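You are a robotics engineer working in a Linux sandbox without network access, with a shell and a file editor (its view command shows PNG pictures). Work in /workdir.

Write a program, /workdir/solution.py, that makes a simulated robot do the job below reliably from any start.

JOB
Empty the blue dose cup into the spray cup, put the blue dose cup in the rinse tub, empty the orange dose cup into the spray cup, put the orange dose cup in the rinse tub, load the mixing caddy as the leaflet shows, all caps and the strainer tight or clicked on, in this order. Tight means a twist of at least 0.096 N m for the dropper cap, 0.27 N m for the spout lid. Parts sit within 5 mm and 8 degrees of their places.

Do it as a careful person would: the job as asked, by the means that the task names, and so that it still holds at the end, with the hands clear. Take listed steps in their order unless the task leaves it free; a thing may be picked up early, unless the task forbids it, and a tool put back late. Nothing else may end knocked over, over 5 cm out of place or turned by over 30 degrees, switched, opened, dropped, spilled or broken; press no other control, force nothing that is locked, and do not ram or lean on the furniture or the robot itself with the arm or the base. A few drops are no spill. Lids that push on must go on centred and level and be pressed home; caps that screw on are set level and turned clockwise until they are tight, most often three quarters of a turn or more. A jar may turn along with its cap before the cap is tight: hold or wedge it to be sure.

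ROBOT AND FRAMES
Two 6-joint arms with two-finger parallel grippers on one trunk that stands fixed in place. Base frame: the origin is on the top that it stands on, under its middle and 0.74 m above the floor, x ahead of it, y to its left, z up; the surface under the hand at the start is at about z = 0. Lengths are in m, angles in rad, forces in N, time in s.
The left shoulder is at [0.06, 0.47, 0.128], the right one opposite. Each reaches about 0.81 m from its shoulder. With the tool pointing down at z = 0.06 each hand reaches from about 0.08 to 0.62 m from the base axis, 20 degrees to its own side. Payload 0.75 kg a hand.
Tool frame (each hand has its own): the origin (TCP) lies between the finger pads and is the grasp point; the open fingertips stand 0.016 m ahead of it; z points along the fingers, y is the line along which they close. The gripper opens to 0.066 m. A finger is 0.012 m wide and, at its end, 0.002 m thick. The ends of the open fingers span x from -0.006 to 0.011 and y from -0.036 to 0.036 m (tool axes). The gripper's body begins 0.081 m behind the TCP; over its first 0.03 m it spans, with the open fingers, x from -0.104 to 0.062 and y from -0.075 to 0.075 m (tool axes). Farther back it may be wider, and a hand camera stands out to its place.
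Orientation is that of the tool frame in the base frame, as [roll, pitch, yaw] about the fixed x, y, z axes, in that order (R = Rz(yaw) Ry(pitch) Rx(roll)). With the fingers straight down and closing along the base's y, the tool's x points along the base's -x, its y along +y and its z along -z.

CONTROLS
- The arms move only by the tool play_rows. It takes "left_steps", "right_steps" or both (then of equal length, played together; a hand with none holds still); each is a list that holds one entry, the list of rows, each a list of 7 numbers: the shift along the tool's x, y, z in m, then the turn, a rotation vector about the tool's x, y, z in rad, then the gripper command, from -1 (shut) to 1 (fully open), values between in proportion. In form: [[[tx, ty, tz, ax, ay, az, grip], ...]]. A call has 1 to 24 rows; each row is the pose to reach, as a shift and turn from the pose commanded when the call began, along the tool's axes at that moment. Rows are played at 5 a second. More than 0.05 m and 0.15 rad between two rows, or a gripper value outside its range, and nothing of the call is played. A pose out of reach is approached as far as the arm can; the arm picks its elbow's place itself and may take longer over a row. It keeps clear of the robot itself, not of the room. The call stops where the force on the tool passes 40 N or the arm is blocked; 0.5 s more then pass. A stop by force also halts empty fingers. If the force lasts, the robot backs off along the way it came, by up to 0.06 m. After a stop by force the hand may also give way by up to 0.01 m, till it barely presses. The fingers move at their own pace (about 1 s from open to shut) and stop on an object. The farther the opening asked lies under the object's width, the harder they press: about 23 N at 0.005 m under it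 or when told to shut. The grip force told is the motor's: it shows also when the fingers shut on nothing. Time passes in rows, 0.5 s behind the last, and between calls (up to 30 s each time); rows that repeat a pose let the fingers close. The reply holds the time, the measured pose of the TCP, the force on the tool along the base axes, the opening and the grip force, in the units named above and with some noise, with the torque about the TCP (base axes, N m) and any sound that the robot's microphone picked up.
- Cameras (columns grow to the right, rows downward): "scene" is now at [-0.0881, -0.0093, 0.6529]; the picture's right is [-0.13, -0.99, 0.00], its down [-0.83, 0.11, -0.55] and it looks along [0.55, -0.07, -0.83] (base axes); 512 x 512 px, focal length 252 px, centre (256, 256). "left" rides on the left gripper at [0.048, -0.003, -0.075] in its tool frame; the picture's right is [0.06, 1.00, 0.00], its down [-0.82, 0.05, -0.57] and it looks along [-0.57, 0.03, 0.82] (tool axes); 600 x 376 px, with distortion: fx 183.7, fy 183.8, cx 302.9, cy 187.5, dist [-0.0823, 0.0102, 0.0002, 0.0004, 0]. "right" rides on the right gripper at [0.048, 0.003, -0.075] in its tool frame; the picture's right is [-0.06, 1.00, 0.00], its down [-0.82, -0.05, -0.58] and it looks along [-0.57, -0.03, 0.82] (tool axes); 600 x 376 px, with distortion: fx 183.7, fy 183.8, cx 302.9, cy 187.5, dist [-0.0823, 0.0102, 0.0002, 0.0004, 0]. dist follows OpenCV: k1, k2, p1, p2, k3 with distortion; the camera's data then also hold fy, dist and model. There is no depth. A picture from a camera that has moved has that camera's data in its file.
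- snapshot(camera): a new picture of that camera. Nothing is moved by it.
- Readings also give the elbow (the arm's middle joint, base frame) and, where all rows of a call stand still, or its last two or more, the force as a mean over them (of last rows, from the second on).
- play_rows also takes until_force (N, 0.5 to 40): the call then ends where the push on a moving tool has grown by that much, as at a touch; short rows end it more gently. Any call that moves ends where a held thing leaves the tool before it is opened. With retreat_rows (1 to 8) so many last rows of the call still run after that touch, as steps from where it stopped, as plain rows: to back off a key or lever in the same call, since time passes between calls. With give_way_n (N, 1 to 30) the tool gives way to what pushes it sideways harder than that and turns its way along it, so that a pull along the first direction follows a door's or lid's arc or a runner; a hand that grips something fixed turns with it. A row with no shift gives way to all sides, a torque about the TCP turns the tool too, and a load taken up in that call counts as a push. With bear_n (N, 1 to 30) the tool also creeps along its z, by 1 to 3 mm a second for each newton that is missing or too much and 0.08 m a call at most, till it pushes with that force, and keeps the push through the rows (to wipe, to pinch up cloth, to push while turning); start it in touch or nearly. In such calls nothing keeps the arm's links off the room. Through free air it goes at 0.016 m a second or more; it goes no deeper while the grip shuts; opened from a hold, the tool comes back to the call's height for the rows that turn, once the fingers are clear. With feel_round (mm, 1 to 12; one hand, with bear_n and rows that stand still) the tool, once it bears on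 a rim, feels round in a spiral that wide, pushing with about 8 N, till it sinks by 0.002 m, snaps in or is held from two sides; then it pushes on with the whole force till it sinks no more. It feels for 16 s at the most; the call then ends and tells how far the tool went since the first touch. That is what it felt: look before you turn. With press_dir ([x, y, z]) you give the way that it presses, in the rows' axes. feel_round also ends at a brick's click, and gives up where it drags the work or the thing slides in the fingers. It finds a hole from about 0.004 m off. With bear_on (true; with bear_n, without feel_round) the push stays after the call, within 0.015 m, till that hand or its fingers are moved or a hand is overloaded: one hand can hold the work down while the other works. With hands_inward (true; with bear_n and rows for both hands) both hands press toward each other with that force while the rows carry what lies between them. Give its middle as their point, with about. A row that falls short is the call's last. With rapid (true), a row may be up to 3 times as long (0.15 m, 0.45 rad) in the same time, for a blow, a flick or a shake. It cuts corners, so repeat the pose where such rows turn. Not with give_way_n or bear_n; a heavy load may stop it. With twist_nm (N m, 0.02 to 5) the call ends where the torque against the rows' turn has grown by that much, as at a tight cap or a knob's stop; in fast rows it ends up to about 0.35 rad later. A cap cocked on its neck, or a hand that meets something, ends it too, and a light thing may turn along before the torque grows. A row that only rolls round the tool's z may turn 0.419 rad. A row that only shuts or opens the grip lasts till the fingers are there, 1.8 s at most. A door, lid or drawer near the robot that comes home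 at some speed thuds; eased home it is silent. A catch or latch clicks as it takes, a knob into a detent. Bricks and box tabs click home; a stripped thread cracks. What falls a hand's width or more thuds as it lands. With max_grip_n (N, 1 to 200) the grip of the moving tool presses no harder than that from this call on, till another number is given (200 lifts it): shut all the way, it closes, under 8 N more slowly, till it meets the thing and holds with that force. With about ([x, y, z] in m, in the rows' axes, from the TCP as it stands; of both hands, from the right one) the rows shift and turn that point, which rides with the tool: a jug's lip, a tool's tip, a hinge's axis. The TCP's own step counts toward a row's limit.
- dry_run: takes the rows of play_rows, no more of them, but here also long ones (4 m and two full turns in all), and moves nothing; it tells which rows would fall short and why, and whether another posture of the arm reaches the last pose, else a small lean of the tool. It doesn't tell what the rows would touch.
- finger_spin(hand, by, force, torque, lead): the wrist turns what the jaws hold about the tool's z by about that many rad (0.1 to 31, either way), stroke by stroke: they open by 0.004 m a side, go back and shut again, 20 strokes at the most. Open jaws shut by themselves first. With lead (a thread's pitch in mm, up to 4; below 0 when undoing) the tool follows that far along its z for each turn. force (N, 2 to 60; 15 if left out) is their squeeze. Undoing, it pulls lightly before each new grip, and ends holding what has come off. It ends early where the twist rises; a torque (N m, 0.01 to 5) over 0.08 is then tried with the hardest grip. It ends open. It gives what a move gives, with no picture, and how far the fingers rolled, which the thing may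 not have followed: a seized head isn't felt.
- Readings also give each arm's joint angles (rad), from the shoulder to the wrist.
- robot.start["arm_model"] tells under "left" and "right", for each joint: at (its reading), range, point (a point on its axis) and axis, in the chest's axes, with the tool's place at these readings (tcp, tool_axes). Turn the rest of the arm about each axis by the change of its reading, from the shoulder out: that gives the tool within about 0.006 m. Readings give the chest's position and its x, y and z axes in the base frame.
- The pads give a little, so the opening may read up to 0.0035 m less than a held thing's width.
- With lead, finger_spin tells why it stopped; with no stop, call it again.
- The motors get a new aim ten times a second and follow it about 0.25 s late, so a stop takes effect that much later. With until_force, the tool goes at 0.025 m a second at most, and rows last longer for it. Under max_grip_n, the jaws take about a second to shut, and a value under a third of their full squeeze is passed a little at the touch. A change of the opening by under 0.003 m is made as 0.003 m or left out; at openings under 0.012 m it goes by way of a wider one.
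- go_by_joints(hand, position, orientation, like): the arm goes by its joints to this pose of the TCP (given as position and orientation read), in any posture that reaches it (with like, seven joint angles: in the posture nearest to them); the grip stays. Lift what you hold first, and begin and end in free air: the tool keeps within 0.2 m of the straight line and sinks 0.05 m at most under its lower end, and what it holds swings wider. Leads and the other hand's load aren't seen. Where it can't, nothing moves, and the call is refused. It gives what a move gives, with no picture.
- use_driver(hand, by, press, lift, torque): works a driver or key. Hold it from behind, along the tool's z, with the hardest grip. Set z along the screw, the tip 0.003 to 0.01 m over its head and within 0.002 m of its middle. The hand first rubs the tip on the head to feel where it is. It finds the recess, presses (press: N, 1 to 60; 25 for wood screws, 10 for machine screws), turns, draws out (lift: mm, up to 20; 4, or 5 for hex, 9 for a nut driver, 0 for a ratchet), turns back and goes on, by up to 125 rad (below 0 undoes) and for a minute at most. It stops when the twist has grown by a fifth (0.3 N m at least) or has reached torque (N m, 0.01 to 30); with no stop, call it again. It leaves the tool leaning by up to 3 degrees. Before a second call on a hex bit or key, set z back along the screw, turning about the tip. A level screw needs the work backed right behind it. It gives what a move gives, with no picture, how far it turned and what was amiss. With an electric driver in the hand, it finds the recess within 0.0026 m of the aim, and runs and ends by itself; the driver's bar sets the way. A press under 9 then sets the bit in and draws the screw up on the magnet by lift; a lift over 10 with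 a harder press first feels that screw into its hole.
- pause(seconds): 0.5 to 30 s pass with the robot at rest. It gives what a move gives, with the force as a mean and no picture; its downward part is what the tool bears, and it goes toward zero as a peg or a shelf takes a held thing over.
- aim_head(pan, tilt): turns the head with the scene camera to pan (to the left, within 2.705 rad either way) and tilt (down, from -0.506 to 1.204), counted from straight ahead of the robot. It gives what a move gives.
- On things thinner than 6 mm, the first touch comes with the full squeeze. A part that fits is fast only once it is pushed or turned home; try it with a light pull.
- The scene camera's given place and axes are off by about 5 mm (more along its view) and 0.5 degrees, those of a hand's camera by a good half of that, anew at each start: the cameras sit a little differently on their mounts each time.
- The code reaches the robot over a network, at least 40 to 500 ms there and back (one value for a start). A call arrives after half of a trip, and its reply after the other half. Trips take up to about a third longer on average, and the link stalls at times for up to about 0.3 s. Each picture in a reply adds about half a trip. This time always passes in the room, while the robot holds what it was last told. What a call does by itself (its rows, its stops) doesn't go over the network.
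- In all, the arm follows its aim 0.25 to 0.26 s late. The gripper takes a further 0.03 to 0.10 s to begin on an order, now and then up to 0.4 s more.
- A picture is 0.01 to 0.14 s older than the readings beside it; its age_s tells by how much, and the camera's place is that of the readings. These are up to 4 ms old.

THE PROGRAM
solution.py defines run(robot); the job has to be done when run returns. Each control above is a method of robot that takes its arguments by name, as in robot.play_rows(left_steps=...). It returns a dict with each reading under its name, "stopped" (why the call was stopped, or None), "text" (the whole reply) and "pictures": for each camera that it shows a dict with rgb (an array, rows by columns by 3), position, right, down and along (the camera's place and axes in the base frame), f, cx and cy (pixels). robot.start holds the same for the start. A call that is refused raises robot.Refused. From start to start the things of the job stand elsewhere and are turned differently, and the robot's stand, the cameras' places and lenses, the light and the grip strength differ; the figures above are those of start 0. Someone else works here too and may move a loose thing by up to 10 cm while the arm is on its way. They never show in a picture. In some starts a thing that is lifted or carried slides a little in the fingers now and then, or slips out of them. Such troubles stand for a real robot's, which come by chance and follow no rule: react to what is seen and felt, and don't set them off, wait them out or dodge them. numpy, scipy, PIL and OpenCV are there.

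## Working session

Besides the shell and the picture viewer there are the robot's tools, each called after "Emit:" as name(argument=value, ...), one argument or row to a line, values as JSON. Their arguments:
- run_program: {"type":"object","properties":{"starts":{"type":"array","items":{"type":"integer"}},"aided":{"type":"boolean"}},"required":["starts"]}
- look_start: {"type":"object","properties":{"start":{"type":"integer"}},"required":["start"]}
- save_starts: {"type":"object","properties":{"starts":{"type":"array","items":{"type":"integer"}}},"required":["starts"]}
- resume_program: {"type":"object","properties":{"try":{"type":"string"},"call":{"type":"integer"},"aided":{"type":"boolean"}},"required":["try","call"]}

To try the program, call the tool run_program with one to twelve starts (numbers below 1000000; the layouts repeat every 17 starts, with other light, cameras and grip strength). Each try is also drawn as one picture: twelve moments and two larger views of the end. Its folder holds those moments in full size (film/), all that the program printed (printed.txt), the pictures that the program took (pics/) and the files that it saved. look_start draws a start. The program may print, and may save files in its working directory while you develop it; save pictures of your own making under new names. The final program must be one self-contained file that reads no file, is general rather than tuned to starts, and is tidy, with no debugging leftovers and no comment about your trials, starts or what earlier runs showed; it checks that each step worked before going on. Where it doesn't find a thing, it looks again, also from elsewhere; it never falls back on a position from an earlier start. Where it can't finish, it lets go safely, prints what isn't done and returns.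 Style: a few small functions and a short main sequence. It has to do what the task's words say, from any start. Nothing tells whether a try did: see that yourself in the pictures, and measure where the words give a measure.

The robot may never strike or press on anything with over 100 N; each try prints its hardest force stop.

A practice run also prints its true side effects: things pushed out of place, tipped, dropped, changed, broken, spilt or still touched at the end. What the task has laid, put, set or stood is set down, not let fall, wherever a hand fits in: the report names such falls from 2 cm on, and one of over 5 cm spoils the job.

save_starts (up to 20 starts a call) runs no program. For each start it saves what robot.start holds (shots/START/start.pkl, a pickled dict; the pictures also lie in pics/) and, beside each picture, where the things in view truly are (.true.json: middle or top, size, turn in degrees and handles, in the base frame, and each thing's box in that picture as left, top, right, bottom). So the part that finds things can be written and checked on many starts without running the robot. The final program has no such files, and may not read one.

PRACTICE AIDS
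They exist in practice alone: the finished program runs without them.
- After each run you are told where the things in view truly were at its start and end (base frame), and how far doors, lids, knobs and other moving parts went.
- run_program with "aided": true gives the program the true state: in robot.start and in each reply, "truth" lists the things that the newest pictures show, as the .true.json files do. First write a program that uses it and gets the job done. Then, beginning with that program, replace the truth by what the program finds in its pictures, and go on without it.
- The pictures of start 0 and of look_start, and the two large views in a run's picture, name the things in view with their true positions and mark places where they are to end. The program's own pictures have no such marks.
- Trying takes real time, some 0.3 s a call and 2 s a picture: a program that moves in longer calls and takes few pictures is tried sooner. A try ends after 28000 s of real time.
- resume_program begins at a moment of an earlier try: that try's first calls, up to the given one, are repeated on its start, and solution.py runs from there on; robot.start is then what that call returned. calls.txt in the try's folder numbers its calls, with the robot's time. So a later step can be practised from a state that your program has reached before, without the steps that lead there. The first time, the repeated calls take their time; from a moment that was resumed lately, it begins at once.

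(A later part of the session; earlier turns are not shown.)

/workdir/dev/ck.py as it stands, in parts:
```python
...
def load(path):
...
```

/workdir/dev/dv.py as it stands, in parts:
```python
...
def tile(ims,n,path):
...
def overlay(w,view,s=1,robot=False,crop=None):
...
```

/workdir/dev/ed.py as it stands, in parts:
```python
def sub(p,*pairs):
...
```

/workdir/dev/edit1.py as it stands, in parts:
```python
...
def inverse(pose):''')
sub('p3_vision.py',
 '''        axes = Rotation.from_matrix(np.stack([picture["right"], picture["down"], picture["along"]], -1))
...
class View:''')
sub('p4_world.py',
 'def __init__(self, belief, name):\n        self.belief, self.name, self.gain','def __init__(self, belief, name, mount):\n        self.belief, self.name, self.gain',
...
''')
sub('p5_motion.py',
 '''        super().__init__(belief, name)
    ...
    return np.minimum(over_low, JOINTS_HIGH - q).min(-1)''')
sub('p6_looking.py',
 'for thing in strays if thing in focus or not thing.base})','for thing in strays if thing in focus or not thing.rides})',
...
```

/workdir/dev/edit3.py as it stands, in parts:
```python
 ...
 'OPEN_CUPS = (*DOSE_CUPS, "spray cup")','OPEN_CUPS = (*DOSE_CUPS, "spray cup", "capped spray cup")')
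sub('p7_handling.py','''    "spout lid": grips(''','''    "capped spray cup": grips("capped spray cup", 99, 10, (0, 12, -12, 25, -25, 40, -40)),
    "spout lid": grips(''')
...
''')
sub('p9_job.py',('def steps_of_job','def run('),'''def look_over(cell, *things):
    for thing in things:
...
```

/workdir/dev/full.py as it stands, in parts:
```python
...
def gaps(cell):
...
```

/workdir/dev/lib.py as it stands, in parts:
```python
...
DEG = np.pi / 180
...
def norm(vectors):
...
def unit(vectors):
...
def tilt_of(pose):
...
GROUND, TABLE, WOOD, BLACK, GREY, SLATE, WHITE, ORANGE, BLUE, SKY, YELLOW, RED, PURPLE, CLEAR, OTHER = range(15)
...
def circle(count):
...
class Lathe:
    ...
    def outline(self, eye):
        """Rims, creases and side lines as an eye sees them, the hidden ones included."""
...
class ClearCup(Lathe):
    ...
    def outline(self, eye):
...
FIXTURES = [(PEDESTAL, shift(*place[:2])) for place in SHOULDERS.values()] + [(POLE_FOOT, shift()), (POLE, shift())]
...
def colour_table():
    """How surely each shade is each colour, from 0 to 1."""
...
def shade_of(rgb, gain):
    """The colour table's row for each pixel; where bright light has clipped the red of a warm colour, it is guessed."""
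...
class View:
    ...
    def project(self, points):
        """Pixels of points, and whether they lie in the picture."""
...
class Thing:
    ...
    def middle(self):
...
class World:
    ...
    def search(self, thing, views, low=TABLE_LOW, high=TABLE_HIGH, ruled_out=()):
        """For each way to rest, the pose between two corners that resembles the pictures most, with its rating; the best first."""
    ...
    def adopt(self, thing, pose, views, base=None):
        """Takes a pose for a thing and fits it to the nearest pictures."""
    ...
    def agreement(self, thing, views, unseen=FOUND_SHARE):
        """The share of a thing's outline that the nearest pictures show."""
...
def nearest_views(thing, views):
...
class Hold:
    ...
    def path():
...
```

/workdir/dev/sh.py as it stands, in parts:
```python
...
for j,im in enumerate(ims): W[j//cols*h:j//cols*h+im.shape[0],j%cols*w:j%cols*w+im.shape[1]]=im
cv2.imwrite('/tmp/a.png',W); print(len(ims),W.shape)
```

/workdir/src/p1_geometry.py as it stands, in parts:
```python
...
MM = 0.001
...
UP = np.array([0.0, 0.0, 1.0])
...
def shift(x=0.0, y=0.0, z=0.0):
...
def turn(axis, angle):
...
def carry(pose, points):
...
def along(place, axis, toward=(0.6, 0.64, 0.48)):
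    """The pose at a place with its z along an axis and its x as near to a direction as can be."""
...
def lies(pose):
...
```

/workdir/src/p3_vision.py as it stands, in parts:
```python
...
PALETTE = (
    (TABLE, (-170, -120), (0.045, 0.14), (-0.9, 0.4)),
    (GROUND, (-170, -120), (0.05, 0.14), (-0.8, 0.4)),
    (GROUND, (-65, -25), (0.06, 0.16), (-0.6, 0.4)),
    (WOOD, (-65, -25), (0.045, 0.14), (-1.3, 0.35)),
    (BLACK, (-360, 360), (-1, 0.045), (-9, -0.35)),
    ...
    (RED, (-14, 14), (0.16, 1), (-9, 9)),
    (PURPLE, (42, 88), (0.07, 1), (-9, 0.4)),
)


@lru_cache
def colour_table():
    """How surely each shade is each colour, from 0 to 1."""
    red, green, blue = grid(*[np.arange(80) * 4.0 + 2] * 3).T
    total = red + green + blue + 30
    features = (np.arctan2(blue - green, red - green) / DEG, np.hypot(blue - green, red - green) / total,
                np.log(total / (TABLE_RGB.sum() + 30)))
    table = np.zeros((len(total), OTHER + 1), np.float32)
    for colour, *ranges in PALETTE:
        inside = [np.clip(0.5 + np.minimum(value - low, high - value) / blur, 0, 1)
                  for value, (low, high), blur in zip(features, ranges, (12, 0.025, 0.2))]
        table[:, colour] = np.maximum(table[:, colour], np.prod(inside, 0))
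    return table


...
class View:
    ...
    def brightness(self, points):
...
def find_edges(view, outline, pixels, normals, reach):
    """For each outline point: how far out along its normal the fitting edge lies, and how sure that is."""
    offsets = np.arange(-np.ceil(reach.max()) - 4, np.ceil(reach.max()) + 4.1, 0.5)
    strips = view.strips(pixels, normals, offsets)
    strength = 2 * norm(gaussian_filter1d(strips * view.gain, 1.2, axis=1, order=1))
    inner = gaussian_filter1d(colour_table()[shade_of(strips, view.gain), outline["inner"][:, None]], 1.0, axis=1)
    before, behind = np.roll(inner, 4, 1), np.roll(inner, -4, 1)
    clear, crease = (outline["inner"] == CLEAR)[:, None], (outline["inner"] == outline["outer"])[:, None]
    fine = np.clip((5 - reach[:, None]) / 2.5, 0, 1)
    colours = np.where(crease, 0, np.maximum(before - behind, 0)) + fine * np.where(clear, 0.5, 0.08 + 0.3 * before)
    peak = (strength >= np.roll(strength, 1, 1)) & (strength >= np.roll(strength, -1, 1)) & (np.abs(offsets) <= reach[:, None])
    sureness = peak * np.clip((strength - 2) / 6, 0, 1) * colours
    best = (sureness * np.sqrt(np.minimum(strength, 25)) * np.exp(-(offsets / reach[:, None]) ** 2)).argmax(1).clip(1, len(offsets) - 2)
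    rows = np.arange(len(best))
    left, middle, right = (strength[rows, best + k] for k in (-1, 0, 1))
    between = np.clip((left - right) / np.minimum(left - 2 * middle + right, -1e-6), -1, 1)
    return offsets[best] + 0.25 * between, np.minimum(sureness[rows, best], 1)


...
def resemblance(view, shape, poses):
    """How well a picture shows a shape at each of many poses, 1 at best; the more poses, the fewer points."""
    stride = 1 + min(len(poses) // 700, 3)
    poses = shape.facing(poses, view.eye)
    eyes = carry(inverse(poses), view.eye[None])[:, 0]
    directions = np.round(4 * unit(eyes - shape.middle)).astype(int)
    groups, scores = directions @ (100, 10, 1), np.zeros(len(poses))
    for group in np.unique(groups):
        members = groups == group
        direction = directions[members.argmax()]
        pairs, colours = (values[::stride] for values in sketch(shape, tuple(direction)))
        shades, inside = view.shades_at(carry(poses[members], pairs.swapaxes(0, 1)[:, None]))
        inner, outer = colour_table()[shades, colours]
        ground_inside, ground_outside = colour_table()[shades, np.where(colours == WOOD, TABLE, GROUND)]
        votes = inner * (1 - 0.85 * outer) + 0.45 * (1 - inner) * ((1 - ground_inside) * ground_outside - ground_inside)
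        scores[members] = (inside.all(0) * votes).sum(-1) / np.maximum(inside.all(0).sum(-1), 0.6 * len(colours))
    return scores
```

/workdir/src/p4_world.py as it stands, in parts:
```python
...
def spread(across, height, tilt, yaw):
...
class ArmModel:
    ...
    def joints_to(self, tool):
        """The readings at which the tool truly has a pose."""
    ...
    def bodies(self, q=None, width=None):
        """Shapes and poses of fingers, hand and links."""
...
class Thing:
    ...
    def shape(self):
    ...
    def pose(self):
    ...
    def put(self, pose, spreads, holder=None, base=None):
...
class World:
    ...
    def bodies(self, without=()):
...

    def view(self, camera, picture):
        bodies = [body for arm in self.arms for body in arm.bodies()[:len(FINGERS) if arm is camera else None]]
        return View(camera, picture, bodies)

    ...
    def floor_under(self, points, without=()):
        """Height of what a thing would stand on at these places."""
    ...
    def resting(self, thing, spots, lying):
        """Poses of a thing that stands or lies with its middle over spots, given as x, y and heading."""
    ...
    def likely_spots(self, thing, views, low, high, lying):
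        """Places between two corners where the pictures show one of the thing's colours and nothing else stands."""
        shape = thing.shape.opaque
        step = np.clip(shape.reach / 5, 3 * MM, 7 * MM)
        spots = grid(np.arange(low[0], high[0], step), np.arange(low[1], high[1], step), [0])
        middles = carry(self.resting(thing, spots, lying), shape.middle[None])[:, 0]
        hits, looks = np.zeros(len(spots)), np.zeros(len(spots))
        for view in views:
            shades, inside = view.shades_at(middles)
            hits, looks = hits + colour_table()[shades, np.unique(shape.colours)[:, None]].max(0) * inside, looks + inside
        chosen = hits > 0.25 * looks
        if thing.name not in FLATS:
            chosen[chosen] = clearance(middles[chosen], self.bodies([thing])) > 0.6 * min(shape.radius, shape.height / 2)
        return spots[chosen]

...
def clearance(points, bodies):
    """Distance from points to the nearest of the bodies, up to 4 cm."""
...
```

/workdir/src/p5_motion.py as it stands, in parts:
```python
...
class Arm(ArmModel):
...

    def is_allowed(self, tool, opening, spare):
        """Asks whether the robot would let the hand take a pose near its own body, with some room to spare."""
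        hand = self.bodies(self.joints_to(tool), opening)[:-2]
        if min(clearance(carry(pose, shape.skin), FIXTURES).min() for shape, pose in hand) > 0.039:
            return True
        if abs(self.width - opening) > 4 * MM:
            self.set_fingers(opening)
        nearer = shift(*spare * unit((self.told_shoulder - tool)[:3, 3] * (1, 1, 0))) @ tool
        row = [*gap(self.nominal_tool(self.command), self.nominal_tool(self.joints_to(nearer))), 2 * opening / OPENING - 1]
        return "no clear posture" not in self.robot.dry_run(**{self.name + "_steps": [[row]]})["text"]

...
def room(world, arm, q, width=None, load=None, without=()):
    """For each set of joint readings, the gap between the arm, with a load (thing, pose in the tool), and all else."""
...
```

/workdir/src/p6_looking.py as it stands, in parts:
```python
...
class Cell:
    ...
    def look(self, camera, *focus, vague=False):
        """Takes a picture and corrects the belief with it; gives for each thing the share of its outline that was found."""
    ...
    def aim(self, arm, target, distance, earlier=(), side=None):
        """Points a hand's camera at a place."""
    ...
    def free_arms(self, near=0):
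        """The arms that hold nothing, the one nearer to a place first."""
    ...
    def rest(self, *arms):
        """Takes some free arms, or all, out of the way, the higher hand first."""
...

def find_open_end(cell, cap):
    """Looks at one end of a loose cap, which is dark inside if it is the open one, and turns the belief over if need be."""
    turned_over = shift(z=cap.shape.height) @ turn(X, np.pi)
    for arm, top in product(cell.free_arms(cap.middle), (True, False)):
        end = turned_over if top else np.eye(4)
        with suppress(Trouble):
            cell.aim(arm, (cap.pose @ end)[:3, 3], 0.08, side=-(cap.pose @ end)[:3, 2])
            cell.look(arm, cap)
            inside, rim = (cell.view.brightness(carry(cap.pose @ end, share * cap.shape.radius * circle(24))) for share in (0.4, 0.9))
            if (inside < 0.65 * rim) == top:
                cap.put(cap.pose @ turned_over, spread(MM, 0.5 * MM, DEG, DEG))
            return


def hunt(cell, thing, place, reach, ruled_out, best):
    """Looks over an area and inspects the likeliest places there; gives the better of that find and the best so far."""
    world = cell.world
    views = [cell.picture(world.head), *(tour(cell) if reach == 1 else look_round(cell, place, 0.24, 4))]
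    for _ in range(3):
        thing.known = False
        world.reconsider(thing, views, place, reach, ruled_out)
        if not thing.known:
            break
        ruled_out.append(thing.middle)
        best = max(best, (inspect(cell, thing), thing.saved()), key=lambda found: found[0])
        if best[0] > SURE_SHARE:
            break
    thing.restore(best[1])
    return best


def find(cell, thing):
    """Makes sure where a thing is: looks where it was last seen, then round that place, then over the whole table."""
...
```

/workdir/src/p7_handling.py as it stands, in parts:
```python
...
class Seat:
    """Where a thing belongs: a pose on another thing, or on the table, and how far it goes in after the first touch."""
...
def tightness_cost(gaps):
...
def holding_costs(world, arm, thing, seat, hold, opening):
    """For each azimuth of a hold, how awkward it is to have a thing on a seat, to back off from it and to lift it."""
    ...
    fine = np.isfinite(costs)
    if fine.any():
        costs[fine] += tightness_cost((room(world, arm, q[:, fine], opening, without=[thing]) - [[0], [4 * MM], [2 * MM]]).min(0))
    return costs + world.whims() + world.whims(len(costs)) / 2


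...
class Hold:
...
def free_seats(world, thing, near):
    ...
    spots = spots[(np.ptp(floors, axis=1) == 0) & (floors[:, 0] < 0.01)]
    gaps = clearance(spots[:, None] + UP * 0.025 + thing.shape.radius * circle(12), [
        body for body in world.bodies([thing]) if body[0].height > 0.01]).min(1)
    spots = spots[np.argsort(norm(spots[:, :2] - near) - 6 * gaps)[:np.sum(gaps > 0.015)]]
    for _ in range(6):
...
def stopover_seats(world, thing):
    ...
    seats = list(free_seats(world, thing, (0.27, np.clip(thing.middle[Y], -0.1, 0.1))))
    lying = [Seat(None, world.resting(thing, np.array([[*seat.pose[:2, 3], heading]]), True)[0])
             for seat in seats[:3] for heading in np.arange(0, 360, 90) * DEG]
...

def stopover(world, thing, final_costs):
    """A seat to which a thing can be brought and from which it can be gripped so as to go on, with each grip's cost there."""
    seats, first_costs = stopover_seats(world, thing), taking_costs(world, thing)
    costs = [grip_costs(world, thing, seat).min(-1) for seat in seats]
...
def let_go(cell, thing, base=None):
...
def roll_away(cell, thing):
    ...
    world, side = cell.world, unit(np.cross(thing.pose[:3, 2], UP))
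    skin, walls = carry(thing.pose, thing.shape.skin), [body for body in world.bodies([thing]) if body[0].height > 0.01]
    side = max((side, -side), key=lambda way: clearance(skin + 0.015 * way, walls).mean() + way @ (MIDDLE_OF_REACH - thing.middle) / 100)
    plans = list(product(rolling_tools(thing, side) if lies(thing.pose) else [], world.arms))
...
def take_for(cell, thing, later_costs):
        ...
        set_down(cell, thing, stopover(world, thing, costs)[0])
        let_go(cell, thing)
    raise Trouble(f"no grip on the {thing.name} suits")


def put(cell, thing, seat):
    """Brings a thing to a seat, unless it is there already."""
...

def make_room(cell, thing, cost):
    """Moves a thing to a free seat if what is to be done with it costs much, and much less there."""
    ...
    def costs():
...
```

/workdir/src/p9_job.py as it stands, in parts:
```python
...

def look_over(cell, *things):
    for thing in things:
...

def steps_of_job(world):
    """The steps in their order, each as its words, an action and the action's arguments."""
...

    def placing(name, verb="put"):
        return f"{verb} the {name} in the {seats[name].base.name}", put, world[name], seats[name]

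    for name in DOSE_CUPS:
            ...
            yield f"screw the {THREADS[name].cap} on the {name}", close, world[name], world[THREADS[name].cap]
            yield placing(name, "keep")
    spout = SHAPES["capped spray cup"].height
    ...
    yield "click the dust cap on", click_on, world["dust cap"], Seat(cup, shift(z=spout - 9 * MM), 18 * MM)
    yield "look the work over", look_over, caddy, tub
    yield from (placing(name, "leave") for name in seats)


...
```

View /tmp/b.png

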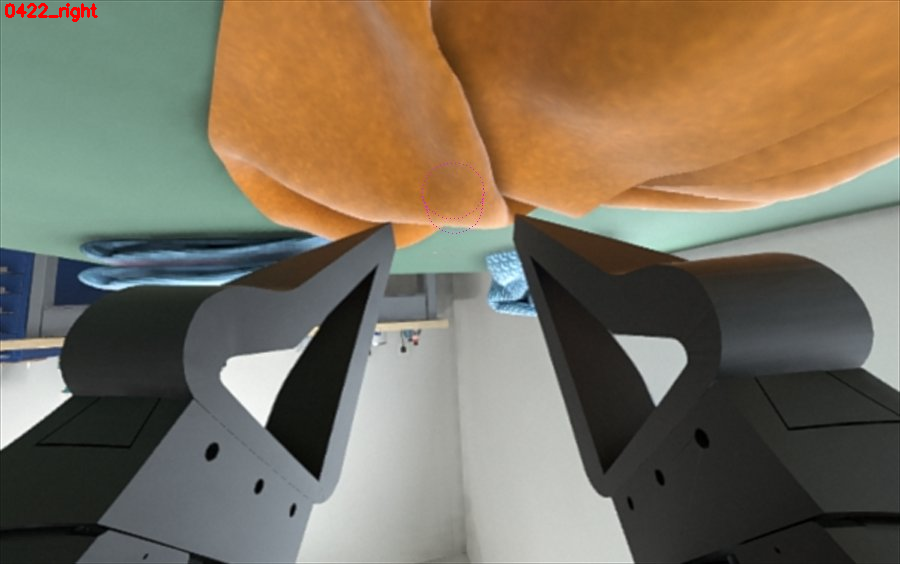

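```bash
cd /workdir/dev; grep -nE "orange cap" /workdir/runs/041_start34/out.txt | grep -E "INSPECTED|reconsidered|find " | sed -E 's/  +/ /g' | cut -c1-150; ls /workdir/runs/041_start34/views; grep -nE "orange cap" /workdir/runs/041_start42/out.txt | grep -E "INSPECTED|reconsidered|find " | sed -E 's/  +/ /g' | cut -c1-150; grep -h "INSPECTED orange cap" /workdir/runs/041_start*/out.txt | sed -E 's/  +/ /g'
```

```text
117:[ 128] find orange cap
135:[ 172] reconsidered orange cap [0. 0. 0.] 0 -> [ 0.394 -0.624 0.014] 91
139:[ 176] reconsidered orange cap [ 0.393 -0.623 0.015] 90 -> [ 0.416 -0.61 0.015] 90
141:[ 176] INSPECTED orange cap 0.43 agree 0.43 rate 0.40 [103.1 176.2 -5. ]
142:[ 176] reconsidered orange cap [ 0.416 -0.61 0.015] 90 -> [ 0.312 -0.581 0.015] 91
147:[ 180] INSPECTED orange cap 0.45 agree 0.45 rate 0.23 [205.3 154.7 -4.6]
148:[ 180] reconsidered orange cap [ 0.313 -0.582 0.015] 91 -> [ 0.361 -0.54 0.015] 90
153:[ 184] INSPECTED orange cap 0.40 agree 0.40 rate 0.36 [150.7 113.6 -6.4]
171:[ 226] reconsidered orange cap [ 0.313 -0.582 0.016] 91 -> [ 0.242 -0.644 0.014] 90
175:[ 230] reconsidered orange cap [ 0.241 -0.645 0.014] 89 -> [ 0.251 -0.654 0.015] 90
177:[ 230] INSPECTED orange cap 0.39 agree 0.39 rate 0.49 [262.1 231.1 -4.5]
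178:[ 230] reconsidered orange cap [ 0.251 -0.654 0.015] 90 -> [ 0.28 -0.607 0. ] 0
182:[ 234] reconsidered orange cap [ 0.28 -0.607 0. ] 0 -> [ 0.282 -0.583 0.015] 89
184:[ 234] INSPECTED orange cap 0.37 agree 0.37 rate 0.45 [221. 157.3 -5.2]
185:[ 234] reconsidered orange cap [ 0.282 -0.583 0.015] 89 -> [ 0.29 -0.716 0.015] 89
189:[ 238] reconsidered orange cap [ 0.29 -0.716 0.015] 89 -> [ 0.329 -0.701 0.016] 95
191:[ 238] INSPECTED orange cap 0.53 agree 0.53 rate 0.50 [184.1 260.2 -4.9]
349:[ 428] find orange cap
354:[ 433] INSPECTED orange cap 0.49 agree 0.49 rate 0.50 [181.5 261.7 -4.6]
359:[ 444] reconsidered orange cap [ 0.339 -0.697 0.016] 98 -> [ 0.394 -0.545 0.015] 90
363:[ 448] reconsidered orange cap [ 0.394 -0.545 0.015] 90 -> [ 0.39 -0.55 0.015] 92
365:[ 448] INSPECTED orange cap 0.36 agree 0.36 rate 0.48 [129.2 117.5 -5. ]
366:[ 448] reconsidered orange cap [ 0.39 -0.55 0.015] 92 -> [ 0.418 -0.619 0.015] 94
371:[ 452] INSPECTED orange cap 0.44 agree 0.44 rate 0.37 [101.3 181.3 -6.1]
372:[ 452] reconsidered orange cap [ 0.418 -0.615 0.017] 96 -> [ 0.309 -0.708 0.016] 95
376:[ 456] reconsidered orange cap [ 0.309 -0.707 0.017] 95 -> [ 0.328 -0.678 0.015] 92
378:[ 456] INSPECTED orange cap 0.49 agree 0.49 rate 0.19 [179.8 254.9 -4.9]
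396:[ 497] reconsidered orange cap [ 0.327 -0.677 0.015] 92 -> [ 0.25 -0.655 0.014] 89
401:[ 501] INSPECTED orange cap 0.31 agree 0.31 rate 0.46 [262.3 231.9 -5.1]
402:[ 501] reconsidered orange cap [ 0.25 -0.655 0.015] 90 -> [ 0.39 -0.583 0.014] 89
407:[ 505] INSPECTED orange cap 0.34 agree 0.34 rate 0.39 [119.6 140.7 -5.9]
408:[ 505] reconsidered orange cap [ 0.393 -0.582 0.016] 89 -> [ 0.361 -0.558 0.014] 88
412:[ 509] reconsidered orange cap [ 0.361 -0.558 0.014] 88 -> [ 0.362 -0.551 0.014] 88
414:[ 509] INSPECTED orange cap 0.37 agree 0.37 rate 0.39 [156.8 115.7 -4.7]
432:[ 552] reconsidered orange cap [ 0.328 -0.677 0.015] 93 -> [ 0.303 -0.581 0.015] 89
436:[ 556] reconsidered orange cap [ 0.303 -0.581 0.015] 90 -> [ 0.296 -0.586 0. ] 0
438:[ 556] INSPECTED orange cap 0.43 agree 0.43 rate 0.41 [214.5 154.5 0.5]
439:[ 556] reconsidered orange cap [ 0.296 -0.586 0. ] 0 -> [ 0.513 -0.419 0.015] 92
443:[ 560] reconsidered orange cap [ 0.513 -0.419 0.015] 92 -> [ 0.515 -0.433 0. ] 0
445:[ 560] INSPECTED orange cap 0.90 agree 0.90 rate 0.71 [-5.2 1.4 0.5]
110_blue dose cup.pkl
172_orange cap.pkl
176_orange cap.pkl
180_orange cap.pkl
226_orange cap.pkl
230_orange cap.pkl
234_orange cap.pkl
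444_orange cap.pkl
448_orange cap.pkl
452_orange cap.pkl
497_orange cap.pkl
501_orange cap.pkl
505_orange cap.pkl
552_orange cap.pkl
556_orange cap.pkl
64_gloss.pkl
58:[ 110] find orange cap
63:[ 114] INSPECTED orange cap 0.58 agree 0.58 rate 0.62 [-3.8 0.3 0.6]
68:[ 125] reconsidered orange cap [ 0.507 -0.362 -0. ] 0 -> [ 0.506 -0.362 -0. ] 0
72:[ 129] reconsidered orange cap [ 0.506 -0.362 -0. ] 0 -> [ 0.506 -0.362 0. ] 0
74:[ 129] INSPECTED orange cap 0.55 agree 0.55 rate 0.65 [-2.6 0.1 0.5]
92:[ 171] reconsidered orange cap [ 0.507 -0.362 -0. ] 0 -> [ 0.191 -0.707 0. ] 0
96:[ 175] reconsidered orange cap [ 0.191 -0.707 0. ] 0 -> [ 0.19 -0.687 0.015] 91
98:[ 175] INSPECTED orange cap 0.34 agree 0.34 rate 0.51 [313.1 334.8 -4.6]
99:[ 175] reconsidered orange cap [ 0.19 -0.687 0.015] 91 -> [ 0.331 -0.543 0.014] 89
103:[ 179] reconsidered orange cap [ 0.332 -0.547 0.012] 89 -> [ 0.333 -0.55 0.015] 90
105:[ 179] INSPECTED orange cap 0.40 agree 0.40 rate 0.48 [177. 182.1 -4.8]
106:[ 179] reconsidered orange cap [ 0.333 -0.55 0.015] 90 -> [ 0.338 -0.631 0.014] 88
110:[ 183] reconsidered orange cap [ 0.338 -0.631 0.015] 89 -> [ 0.359 -0.606 0.015] 89
112:[ 183] INSPECTED orange cap 0.52 agree 0.52 rate 0.51 [153.3 244.7 -4.8]
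[ 67] INSPECTED orange cap 0.91 agree 0.91 rate 0.92 [-1.3 -1.2 0.5]
[ 237] INSPECTED orange cap 0.92 agree 0.92 rate 0.90 [-1. -1.4 0.5]
[ 48] INSPECTED orange cap 0.87 agree 0.87 rate 0.93 [-4.7 -0.4 0.4]
[ 74] INSPECTED orange cap 0.90 agree 0.90 rate 0.95 [-4.5 -1.2 0.7]
[ 83] INSPECTED orange cap 0.81 agree 0.81 rate 0.69 [ 0.9 -3. -1.4]
[ 53] INSPECTED orange cap 0.83 agree 0.83 rate 0.95 [-2.5 1.5 0.5]
[ 73] INSPECTED orange cap 0.90 agree 0.90 rate 0.89 [-4.8 -4.4 0.2]
[ 152] INSPECTED orange cap 0.91 agree 0.91 rate 0.90 [-4.9 -4.9 0.3]
[ 62] INSPECTED orange cap 0.92 agree 0.92 rate 0.89 [-2.8 -3.9 0.4]
[ 70] INSPECTED orange cap 0.94 agree 0.94 rate 0.90 [ 1.1 -0. 0.7]
[ 176] INSPECTED orange cap 0.43 agree 0.43 rate 0.40 [103.1 176.2 -5. ]
[ 180] INSPECTED orange cap 0.45 agree 0.45 rate 0.23 [205.3 154.7 -4.6]
[ 184] INSPECTED orange cap 0.40 agree 0.40 rate 0.36 [150.7 113.6 -6.4]
[ 230] INSPECTED orange cap 0.39 agree 0.39 rate 0.49 [262.1 231.1 -4.5]
[ 234] INSPECTED orange cap 0.37 agree 0.37 rate 0.45 [221. 157.3 -5.2]
[ 238] INSPECTED orange cap 0.53 agree 0.53 rate 0.50 [184.1 260.2 -4.9]
[ 433] INSPECTED orange cap 0.49 agree 0.49 rate 0.50 [181.5 261.7 -4.6]
[ 448] INSPECTED orange cap 0.36 agree 0.36 rate 0.48 [129.2 117.5 -5. ]
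[ 452] INSPECTED orange cap 0.44 agree 0.44 rate 0.37 [101.3 181.3 -6.1]
[ 456] INSPECTED orange cap 0.49 agree 0.49 rate 0.19 [179.8 254.9 -4.9]
[ 501] INSPECTED orange cap 0.31 agree 0.31 rate 0.46 [262.3 231.9 -5.1]
[ 505] INSPECTED orange cap 0.34 agree 0.34 rate 0.39 [119.6 140.7 -5.9]
[ 509] INSPECTED orange cap 0.37 agree 0.37 rate 0.39 [156.8 115.7 -4.7]
[ 556] INSPECTED orange cap 0.43 agree 0.43 rate 0.41 [214.5 154.5 0.5]
[ 560] INSPECTED orange cap 0.90 agree 0.90 rate 0.71 [-5.2 1.4 0.5]
[ 57] INSPECTED orange cap 0.96 agree 0.96 rate 0.91 [ 0.3 4.6 -0.3]
[ 61] INSPECTED orange cap 0.96 agree 0.96 rate 0.94 [-3.1 2.6 0.4]
[ 114] INSPECTED orange cap 0.58 agree 0.58 rate 0.62 [-3.8 0.3 0.6]
[ 129] INSPECTED orange cap 0.55 agree 0.55 rate 0.65 [-2.6 0.1 0.5]
[ 175] INSPECTED orange cap 0.34 agree 0.34 rate 0.51 [313.1 334.8 -4.6]
[ 179] INSPECTED orange cap 0.40 agree 0.40 rate 0.48 [177. 182.1 -4.8]
[ 183] INSPECTED orange cap 0.52 agree 0.52 rate 0.51 [153.3 244.7 -4.8]
```

```bash
cd /workdir/dev; export OMP_NUM_THREADS=1; ls ../runs/041_start42/views; cat > /tmp/z.py <<'E'
import sys; sys.path.insert(0,'/workdir/dev')
from dv import *
ims=[]
for f,p in (('041_start34/views/172_orange cap.pkl',(0.515,-0.433,0.01)),('041_start42/views/125_orange cap.pkl',(0.506,-0.362,0.01)),('041_start42/views/171_orange cap.pkl',(0.506,-0.362,0.01))):
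    c,t,views=pickle.load(open('/workdir/runs/'+f,'rb')); p=np.array(p)
    vs=[v for v in sorted(views,key=lambda v:norm(v.eye-p)) if v.project(p)[1]][:4]
    for v in vs:
        u=v.project(p)[0].round().astype(int); r=int(0.03*v.focal[0]/norm(v.eye-p))+2
        im=np.pad(v.rgb,((60,60),(60,60),(0,0)))[u[1]+60-r:u[1]+60+r,u[0]+60-r:u[0]+60+r]
        m=colour_table()[shade_of(im,v.gain),ORANGE]
        top=v.project(p+(0,0,.009))[0].round().astype(int); rgb=v.rgb[top[1],top[0]]; R,G,B=rgb*v.gain; T=R+G+B+30
        print(f[:12],rgb,v.gain.round(2),'hue %.0f sat %.3f'%(np.arctan2(B-G,R-G)/DEG,np.hypot(B-G,R-G)/T))
        ims+=[cv2.resize(x,(190,190),interpolation=cv2.INTER_NEAREST) for x in (im,np.repeat((m*255).astype(np.uint8)[...,None],3,2))]
tile(ims,8,'/tmp/a.png')
E
python3 /tmp/z.py
```

```text
110_gloss.pkl
125_orange cap.pkl
129_orange cap.pkl
171_orange cap.pkl
175_orange cap.pkl
179_orange cap.pkl
240_blue dose cup.pkl
244_blue dose cup.pkl
285_blue dose cup.pkl
289_blue dose cup.pkl
294_blue dose cup.pkl
617_blue cap.pkl
64_gloss.pkl
68_gloss.pkl
041_start34/ [34 36 34] [0.95 0.91 0.87] hue -96 sat 0.025
041_start34/ [220 165 113] [1.06 1.01 0.98] hue -41 sat 0.162
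041_start34/ [247 184 125] [0.95 0.92 0.88] hue -42 sat 0.162
041_start34/ [78 82 85] [1.18 1.12 1.08] hue -95 sat 0.001
041_start42/ [255 216 127] [0.68 0.7  0.71] hue -70 sat 0.146
041_start42/ [255 214 149] [0.74 0.76 0.77] hue -61 sat 0.111
041_start42/ [255 239 174] [0.72 0.73 0.75] hue -80 sat 0.088
041_start42/ [255 249 181] [0.67 0.69 0.7 ] hue -90 sat 0.089
041_start42/ [255 217 130] [0.75 0.77 0.79] hue -69 sat 0.141
041_start42/ [255 237 169] [0.71 0.72 0.74] hue -78 sat 0.093
041_start42/ [254 201 119] [0.76 0.78 0.79] hue -60 sat 0.153
041_start42/ [255 227 146] [0.7  0.72 0.74] hue -74 sat 0.121
```

View /tmp/a.png

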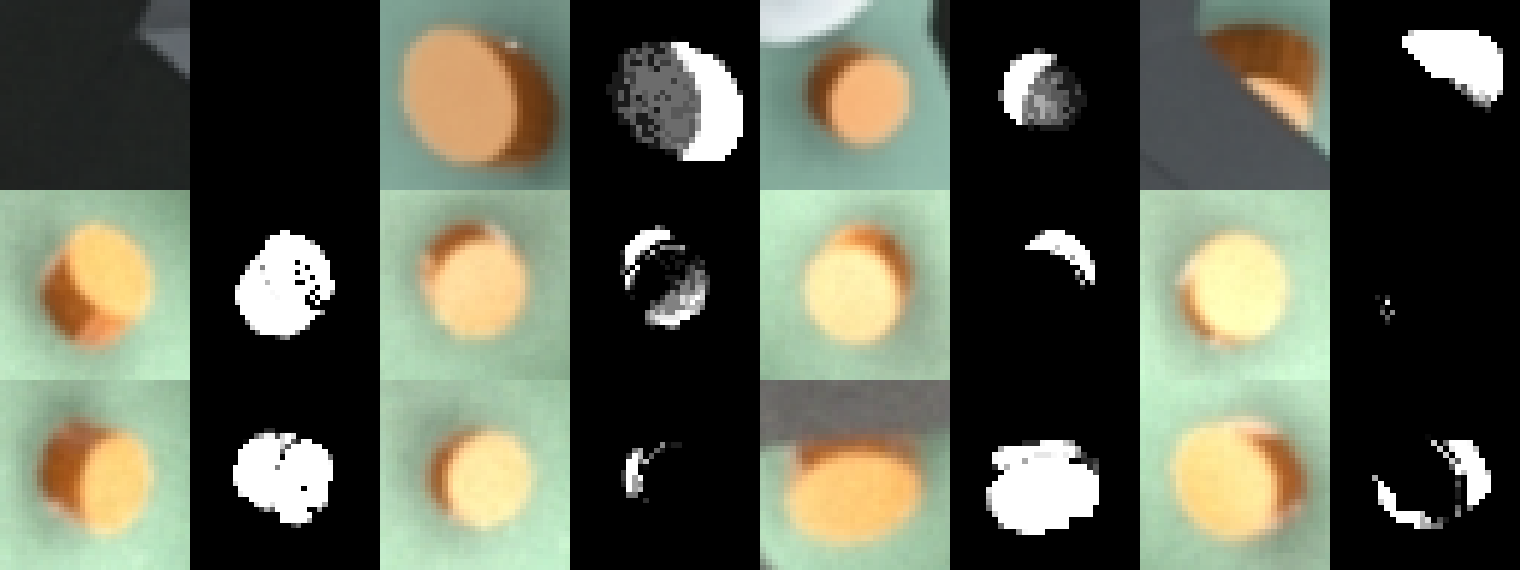

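```bash
cd /workdir; cp -r src bak/src_041; cd dev; export OMP_NUM_THREADS=1; cat ed.py; cat > /tmp/e.py <<'E'
from ed import sub
sub('p3_vision.py', '''    (PURPLE, (42, 88), (0.07, 1), (-9, 0.4)),
)
''', '''    (PURPLE, (42, 88), (0.07, 1), (-9, 0.4)),
)
# The same colours under sheen or in glaring light, where they count only against a background that is none of these.
PALE_PALETTE = (
    (ORANGE, (-95, -15), (0.06, 1), (-9, 9)),
    (BLUE, (92, 155), (0.04, 1), (-9, 0.5)),
    (RED, (-20, 20), (0.07, 1), (-9, 9)),
    (PURPLE, (35, 92), (0.035, 1), (-9, 9)),
)
''', '''def colour_table():
    """How surely each shade is each colour, from 0 to 1."""''', '''def colour_table(pale=False):
    """How surely each shade is each colour, from 0 to 1."""''',
'for colour, *ranges in PALETTE:', 'for colour, *ranges in PALETTE + PALE_PALETTE * pale:',
'''    inner = gaussian_filter1d(colour_table()[shade_of(strips, view.gain), outline["inner"][:, None]], 1.0, axis=1)
    before, behind = np.roll(inner, 4, 1), np.roll(inner, -4, 1)
''', '''    shades = shade_of(strips, view.gain)
    inner = gaussian_filter1d([colour_table()[shades, outline["inner"][:, None]], colour_table(True)[shades, outline["inner"][:, None]] / 2], 1)
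    before, behind = np.roll(inner, 4, -1), np.roll(inner, -4, -1)
''', 'np.maximum(before - behind, 0)) + fine * np.where(clear, 0.5, 0.08 + 0.3 * before)', '(before - behind).max(0, initial=0)) + fine * np.where(clear, 0.5, 0.08 + 0.3 * before[0])',
'''        scores[members] = (inside''', '''        pale_inner, pale_outer = colour_table(True)[shades, colours]
        votes += pale_inner * (1 - pale_outer) * np.maximum(0.8 - votes, 0)
        scores[members] = (inside''')
sub('p4_world.py', '''        hits, looks = np.zeros(len(spots)), np.zeros(len(spots))
''', '''        hits, looks, colours = np.zeros((2, len(spots))), np.zeros(len(spots)), np.unique(shape.colours)[:, None]
''', '''            hits, looks = hits + colour_table()[shades, np.unique(shape.colours)[:, None]].max(0) * inside, looks + inside
        chosen = hits > 0.25 * looks
''', '''            hits += [colour_table()[shades, colours].max(0), colour_table(True)[shades, colours].max(0)] * inside[None]
            looks += inside
        chosen = (hits[0] > 0.25 * looks) | (hits[1] > 0.55 * looks) & (self.floor_under(spots) == 0)
''', '''    def view(self, camera, picture):''', '''    def obstacles(self, thing):
        """What stands in a thing's way on the table."""
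        return [body for body in self.bodies([thing]) if body[0].height > 0.01]

    def view(self, camera, picture):''')
sub('p5_motion.py', ('    def is_allowed(', '        if abs(self.width - opening)'), '''    def is_near_body(self, q, opening):
        """Whether the hand comes so near the robot's own body that the robot may refuse to go there."""
        hand = np.concatenate([carry(pose, shape.skin) for shape, pose in self.bodies(q, opening)[:-2]], -2)
        return clearance(hand, FIXTURES).min(-1) < 0.039

    def is_allowed(self, tool, opening, spare):
        """Asks whether the robot would let the hand take a pose, with some room to spare."""
        if not self.is_near_body(self.joints_to(tool), opening):
            return True
''')
sub('p6_looking.py', ('def find_open_end(', 'def hunt('), '''def hollowness(view, end, radius):
    """How much darker than its rim the end of a cap is inside, on both sides of the line of sight."""
    face, arc = along(end[:3, 3], end[:3, 2], view.eye - end[:3, 3]), radius * circle(36)[6:13]
    return 1 - max(view.brightness(carry(face, 0.5 * side)) / (view.brightness(carry(face, 0.88 * side)) + 1) for side in (arc, -arc))


def find_open_end(cell, cap):
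    """Looks at those ends of a loose cap that can be seen, and turns the belief over if its top is the hollow one."""
    turned_over, evidence = shift(z=cap.shape.height) @ turn(X, np.pi), 0
    for end, sign in (turned_over, 1), (np.eye(4), -1):
        for arm in cell.free_arms(cap.middle):
            with suppress(Trouble):
                cell.aim(arm, (cap.pose @ end)[:3, 3], 0.08, side=-(cap.pose @ end)[:3, 2])
                cell.look(arm, cap)
                evidence += sign * (hollowness(cell.view, cap.pose @ end, cap.shape.radius) - 0.27)
                break
    if evidence > 0:
        cap.put(cap.pose @ turned_over, spread(MM, 0.5 * MM, DEG, DEG))


''')
sub('p7_handling.py', '''        costs[fine] += tightness_cost((room(world, arm, q[:, fine], opening, without=[thing]) - [[0], [4 * MM], [2 * MM]]).min(0))
''', '''        gaps = room(world, arm, q[:, fine], opening, without=[thing]) - [[0], [4 * MM], [2 * MM]]
        costs[fine] += tightness_cost(gaps.min(0)) + 2 * arm.is_near_body(q[1, fine], opening)
''', '''    gaps = clearance(spots[:, None] + UP * 0.025 + thing.shape.radius * circle(12), [
        body for body in world.bodies([thing]) if body[0].height > 0.01]).min(1)
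''', '''    gaps = clearance(spots[:, None] + UP * 0.025 + thing.shape.radius * circle(12), world.obstacles(thing)).min(1)
''', ('    lying = [Seat(None, world.resting(thing, np.array', '\n\ndef stopover('), '''    spots = np.array([[*seat.pose[:2, 3], heading] for seat in seats for heading in np.arange(0, 360, 90) * DEG])
    poses = world.resting(thing, spots.reshape(-1, 3), True)
    skins = carry(poses, thing.shape.skin)
    free = (np.ptp(world.floor_under(skins), axis=1) == 0) & (clearance(skins, world.obstacles(thing)).min(1) > 0.012)
    lying = [Seat(None, pose) for pose in poses[free][:12]]
    return seats * (thing.name != "strainer") + lying * bool(lies(thing.pose) or thing.name == "strainer")
''', '''    skin, walls = carry(thing.pose, thing.shape.skin), [body for body in world.bodies([thing]) if body[0].height > 0.01]
''', '''    skin, walls = carry(thing.pose, thing.shape.skin), world.obstacles(thing)
''', '''def make_room(''', '''def keep(cell, thing, seat):
    """Looks whether a thing is still on its seat, and puts it back if not."""
    find(cell, thing)
    cell.rest()
    put(cell, thing, seat)


def make_room(''')
sub('p9_job.py', '''        let_go(cell, thing)
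    thing.doubted = True
''', '''        let_go(cell, thing)
    thing.doubted = True
    with suppress(Trouble):
        find(cell, thing)
''', '''    def placing(name, verb="put"):
        return f"{verb} the {name} in the {seats[name].base.name}", put, world[name], seats[name]
''', '''    def placing(name, action=put):
        return f"{action.__name__} the {name} in the {seats[name].base.name}", action, world[name], seats[name]
''', 'placing(name, "keep")', 'placing(name, keep)', '''    yield "look the work over", look_over, caddy, tub
    yield from (placing(name, "leave") for name in seats)
''', '''    yield from (placing(name, keep) for name in seats)
''', ('def look_over(', 'def steps_of_job('), '')
E
python3 /tmp/e.py 2>&1 || PYTHONPATH=. python3 /tmp/e.py; python3 build.py; sed -n '/^def along/,/^$/p;/^def circle/,/^$/p' ../src/p1_geometry.py
```

```text
def sub(p,*pairs):
    p='/workdir/src/'+p; s=open(p).read()
    for a,b in zip(pairs[::2],pairs[1::2]):
        if isinstance(a,tuple):
            i=s.index(a[0]); j=s.index(a[1],i) if a[1] else len(s); s=s[:i]+b+s[j:]
        else:
            assert s.count(a)==1,(p,a,s.count(a)); s=s.replace(a,b)
    open(p,'w').write(s)
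Traceback (most recent call last):
  File "/tmp/e.py", line 1, in <module>
    from ed import sub
ModuleNotFoundError: No module named 'ed'
def along(place, axis, toward=(0.6, 0.64, 0.48)):
    """The pose at a place with its z along an axis and its x as near to a direction as can be."""
    axis = np.broadcast_to(unit(np.asarray(axis, float)), np.shape(place))
    side = unit(np.cross(axis, toward))
    return pose_of(place, np.stack([np.cross(side, axis), side, axis], -1))
```

```bash
cd /workdir/dev; export OMP_NUM_THREADS=1; cat > /tmp/z.py <<'E'
import sys; sys.path.insert(0,'/workdir/dev')
from dv import *
import glob
for f in ['041_start34/views/172_orange cap.pkl','041_start34/views/226_orange cap.pkl','041_start34/views/497_orange cap.pkl','041_start42/views/125_orange cap.pkl','041_start42/views/171_orange cap.pkl','041_start42/views/240_blue dose cup.pkl','041_start34/views/110_blue dose cup.pkl','041_start42/views/617_blue cap.pkl','041_start42/views/64_gloss.pkl']+[g[14:] for g in glob.glob('/workdir/runs/041_start33/views/*')]:
    c,t,views=pickle.load(open('/workdir/runs/'+f,'rb')); w=c.world; t.known=False; t0=time.time()
    finds=w.search(t,views); s=''
    for p,r in finds:
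        w.adopt(t,p,views); s+=f' {t.middle.round(3)} tilt {tilt_of(t.pose)/DEG:.0f} rate {r:.2f} agree {w.agreement(t,views):.2f} |'; t.known=False
    print(f[4:].replace('/views',''),len(views),'%.1fs'%(time.time()-t0),s)
E
python3 /tmp/z.py
```

```text
Traceback (most recent call last):
  File "/tmp/z.py", line 5, in <module>
    c,t,views=pickle.load(open('/workdir/runs/'+f,'rb')); w=c.world; t.known=False; t0=time.time()
              ~~~~~~~~~~~^^^^^^^^^^^^^^^^^^^^^^^^^^^^^^^
AttributeError: Can't get attribute 'look_over' on <module 'lib' from '/workdir/dev/lib.py'>
```

```bash
cd /workdir/dev; export OMP_NUM_THREADS=1; echo "if not hasattr(lib,'look_over'): lib.look_over=None" >> dv.py; python3 /tmp/z.py
```

```text
start34/172_orange cap.pkl 17 2.1s  [ 0.516 -0.433  0.009] tilt 0 rate 0.60 agree 0.85 | [ 0.512 -0.431  0.014] tilt 86 rate 0.55 agree 0.67 |
start34/226_orange cap.pkl 17 1.6s  [ 0.516 -0.432  0.009] tilt 0 rate 0.61 agree 0.85 | [ 0.405 -0.62   0.014] tilt 89 rate 0.36 agree 0.77 |
start34/497_orange cap.pkl 17 1.8s  [ 0.516 -0.433  0.009] tilt 0 rate 0.55 agree 0.90 | [ 0.512 -0.43   0.014] tilt 87 rate 0.50 agree 0.44 |
start42/125_orange cap.pkl 5 1.0s  [ 0.506 -0.362  0.01 ] tilt 0 rate 0.80 agree 0.80 | [ 0.504 -0.362  0.013] tilt 84 rate 0.74 agree 0.59 |
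start42/171_orange cap.pkl 17 2.1s  [ 0.506 -0.362  0.01 ] tilt 0 rate 0.64 agree 0.81 | [ 0.502 -0.361  0.014] tilt 85 rate 0.58 agree 0.55 |
start42/240_blue dose cup.pkl 5 0.8s  [0.538 0.209 0.022] tilt 0 rate 0.87 agree 0.83 | [0.542 0.199 0.014] tilt 92 rate 0.63 agree 0.47 |
start34/110_blue dose cup.pkl 5 0.8s  [0.36  0.075 0.027] tilt 1 rate 0.93 agree 0.88 | [0.36  0.067 0.018] tilt 77 rate 0.67 agree 0.49 |
start42/617_blue cap.pkl 5 1.0s  [ 0.215 -0.367  0.018] tilt 0 rate 0.92 agree 0.81 | [ 0.214 -0.366  0.021] tilt 99 rate 0.86 agree 0.51 |
start42/64_gloss.pkl 5 0.9s  [ 0.285 -0.378  0.067] tilt 0 rate 0.40 agree 0.56 |
start33/111_blue dose cup.pkl 5 1.1s  [0.638 0.173 0.022] tilt 0 rate 0.93 agree 0.83 | [0.645 0.176 0.016] tilt 88 rate 0.67 agree 0.50 |
```

```bash
cd /workdir/dev; export OMP_NUM_THREADS=1; grep -h "INSPECTED gloss" /workdir/runs/041_start*/out.txt | sed -E 's/  +/ /g' | awk '{printf "%s ", $(NF-7)=="gloss"?$(NF-6):$0; print ""}' | grep -oE "agree [0-9.]+" | tr '\n' ' '; cat > /tmp/z.py <<'E'
import sys; sys.path.insert(0,'/workdir/dev')
from dv import *
ims=[]
for f in ('041_start42/views/64_gloss.pkl','041_start34/views/64_gloss.pkl'):
    c,t,views=pickle.load(open('/workdir/runs/'+f,'rb')); w=c.world
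    if not t.known: t.known=True
    p=t.middle
    for v in nearest_views(t,views)[::-1][:4]:
        im=overlay(w,v,crop=(p,0.07,380)); ims.append(im)
        m=colour_table()[shade_of(im,v.gain),SKY]; ims.append(np.repeat((m*255).astype(np.uint8)[...,None],3,2))
        for z in (0.02,0.08,0.097):
            q=carry(t.pose,UP[None]*z)[0]; q=q+unit((v.eye-q)*(1,1,0))*(0.021 if z<.09 else .014); u=v.project(q)[0].round().astype(int).clip(0,375+0*1 if False else 599); rgb=v.rgb[min(u[1],375),u[0]]; R,G,B=rgb*v.gain; T=R+G+B+30
            print(rgb,'hue %.0f sat %.3f br %.2f'%(np.arctan2(B-G,R-G)/DEG,np.hypot(B-G,R-G)/T,np.log(T/424)),end=' | ')
        print()
tile(ims,4,'/tmp/a.png')
E
python3 /tmp/z.py
```

```text
agree 0.82 agree 0.80 agree 0.75 agree 0.72 agree 0.76 agree 0.86 agree 0.80 agree 0.77 agree 0.79 agree 0.65 agree 0.80 agree 0.82 agree 0.82 agree 0.82 agree 0.53 agree 0.72 agree 0.74 [213 209 197] hue -99 sat 0.012 br 0.12 | [230 243 246] hue 155 sat 0.027 br 0.26 | [236 255 255] hue 167 sat 0.032 br 0.29 | 
[255 255 255] hue 130 sat 0.009 br 0.29 | [252 242 231] hue -48 sat 0.010 br 0.24 | [255 255 255] hue 130 sat 0.009 br 0.29 | 
[133 149 156] hue 150 sat 0.044 br -0.20 | [132 163 177] hue 152 sat 0.074 br -0.13 | [212 240 252] hue 151 sat 0.049 br 0.24 | 
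[159 154 145] hue -66 sat 0.012 br -0.12 | [171 182 192] hue 133 sat 0.034 br 0.04 | [214 241 255] hue 146 sat 0.049 br 0.29 | 
[101 113 123] hue 150 sat 0.025 br -0.14 | [103 125 140] hue 154 sat 0.051 br -0.06 | [134 161 187] hue 141 sat 0.055 br 0.20 | 
[123 146 163] hue 150 sat 0.043 br 0.04 | [125 170 202] hue 149 sat 0.087 br 0.17 | [161 196 223] hue 148 sat 0.053 br 0.32 | 
[140 138 138] hue -32 sat 0.020 br 0.02 | [155 177 189] hue 161 sat 0.030 br 0.22 | [196 222 230] hue -180 sat 0.027 br 0.43 | 
[112 128 140] hue 157 sat 0.033 br -0.07 | [ 87 131 160] hue 153 sat 0.114 br -0.08 | [151 184 211] hue 149 sat 0.057 br 0.27 | 
```

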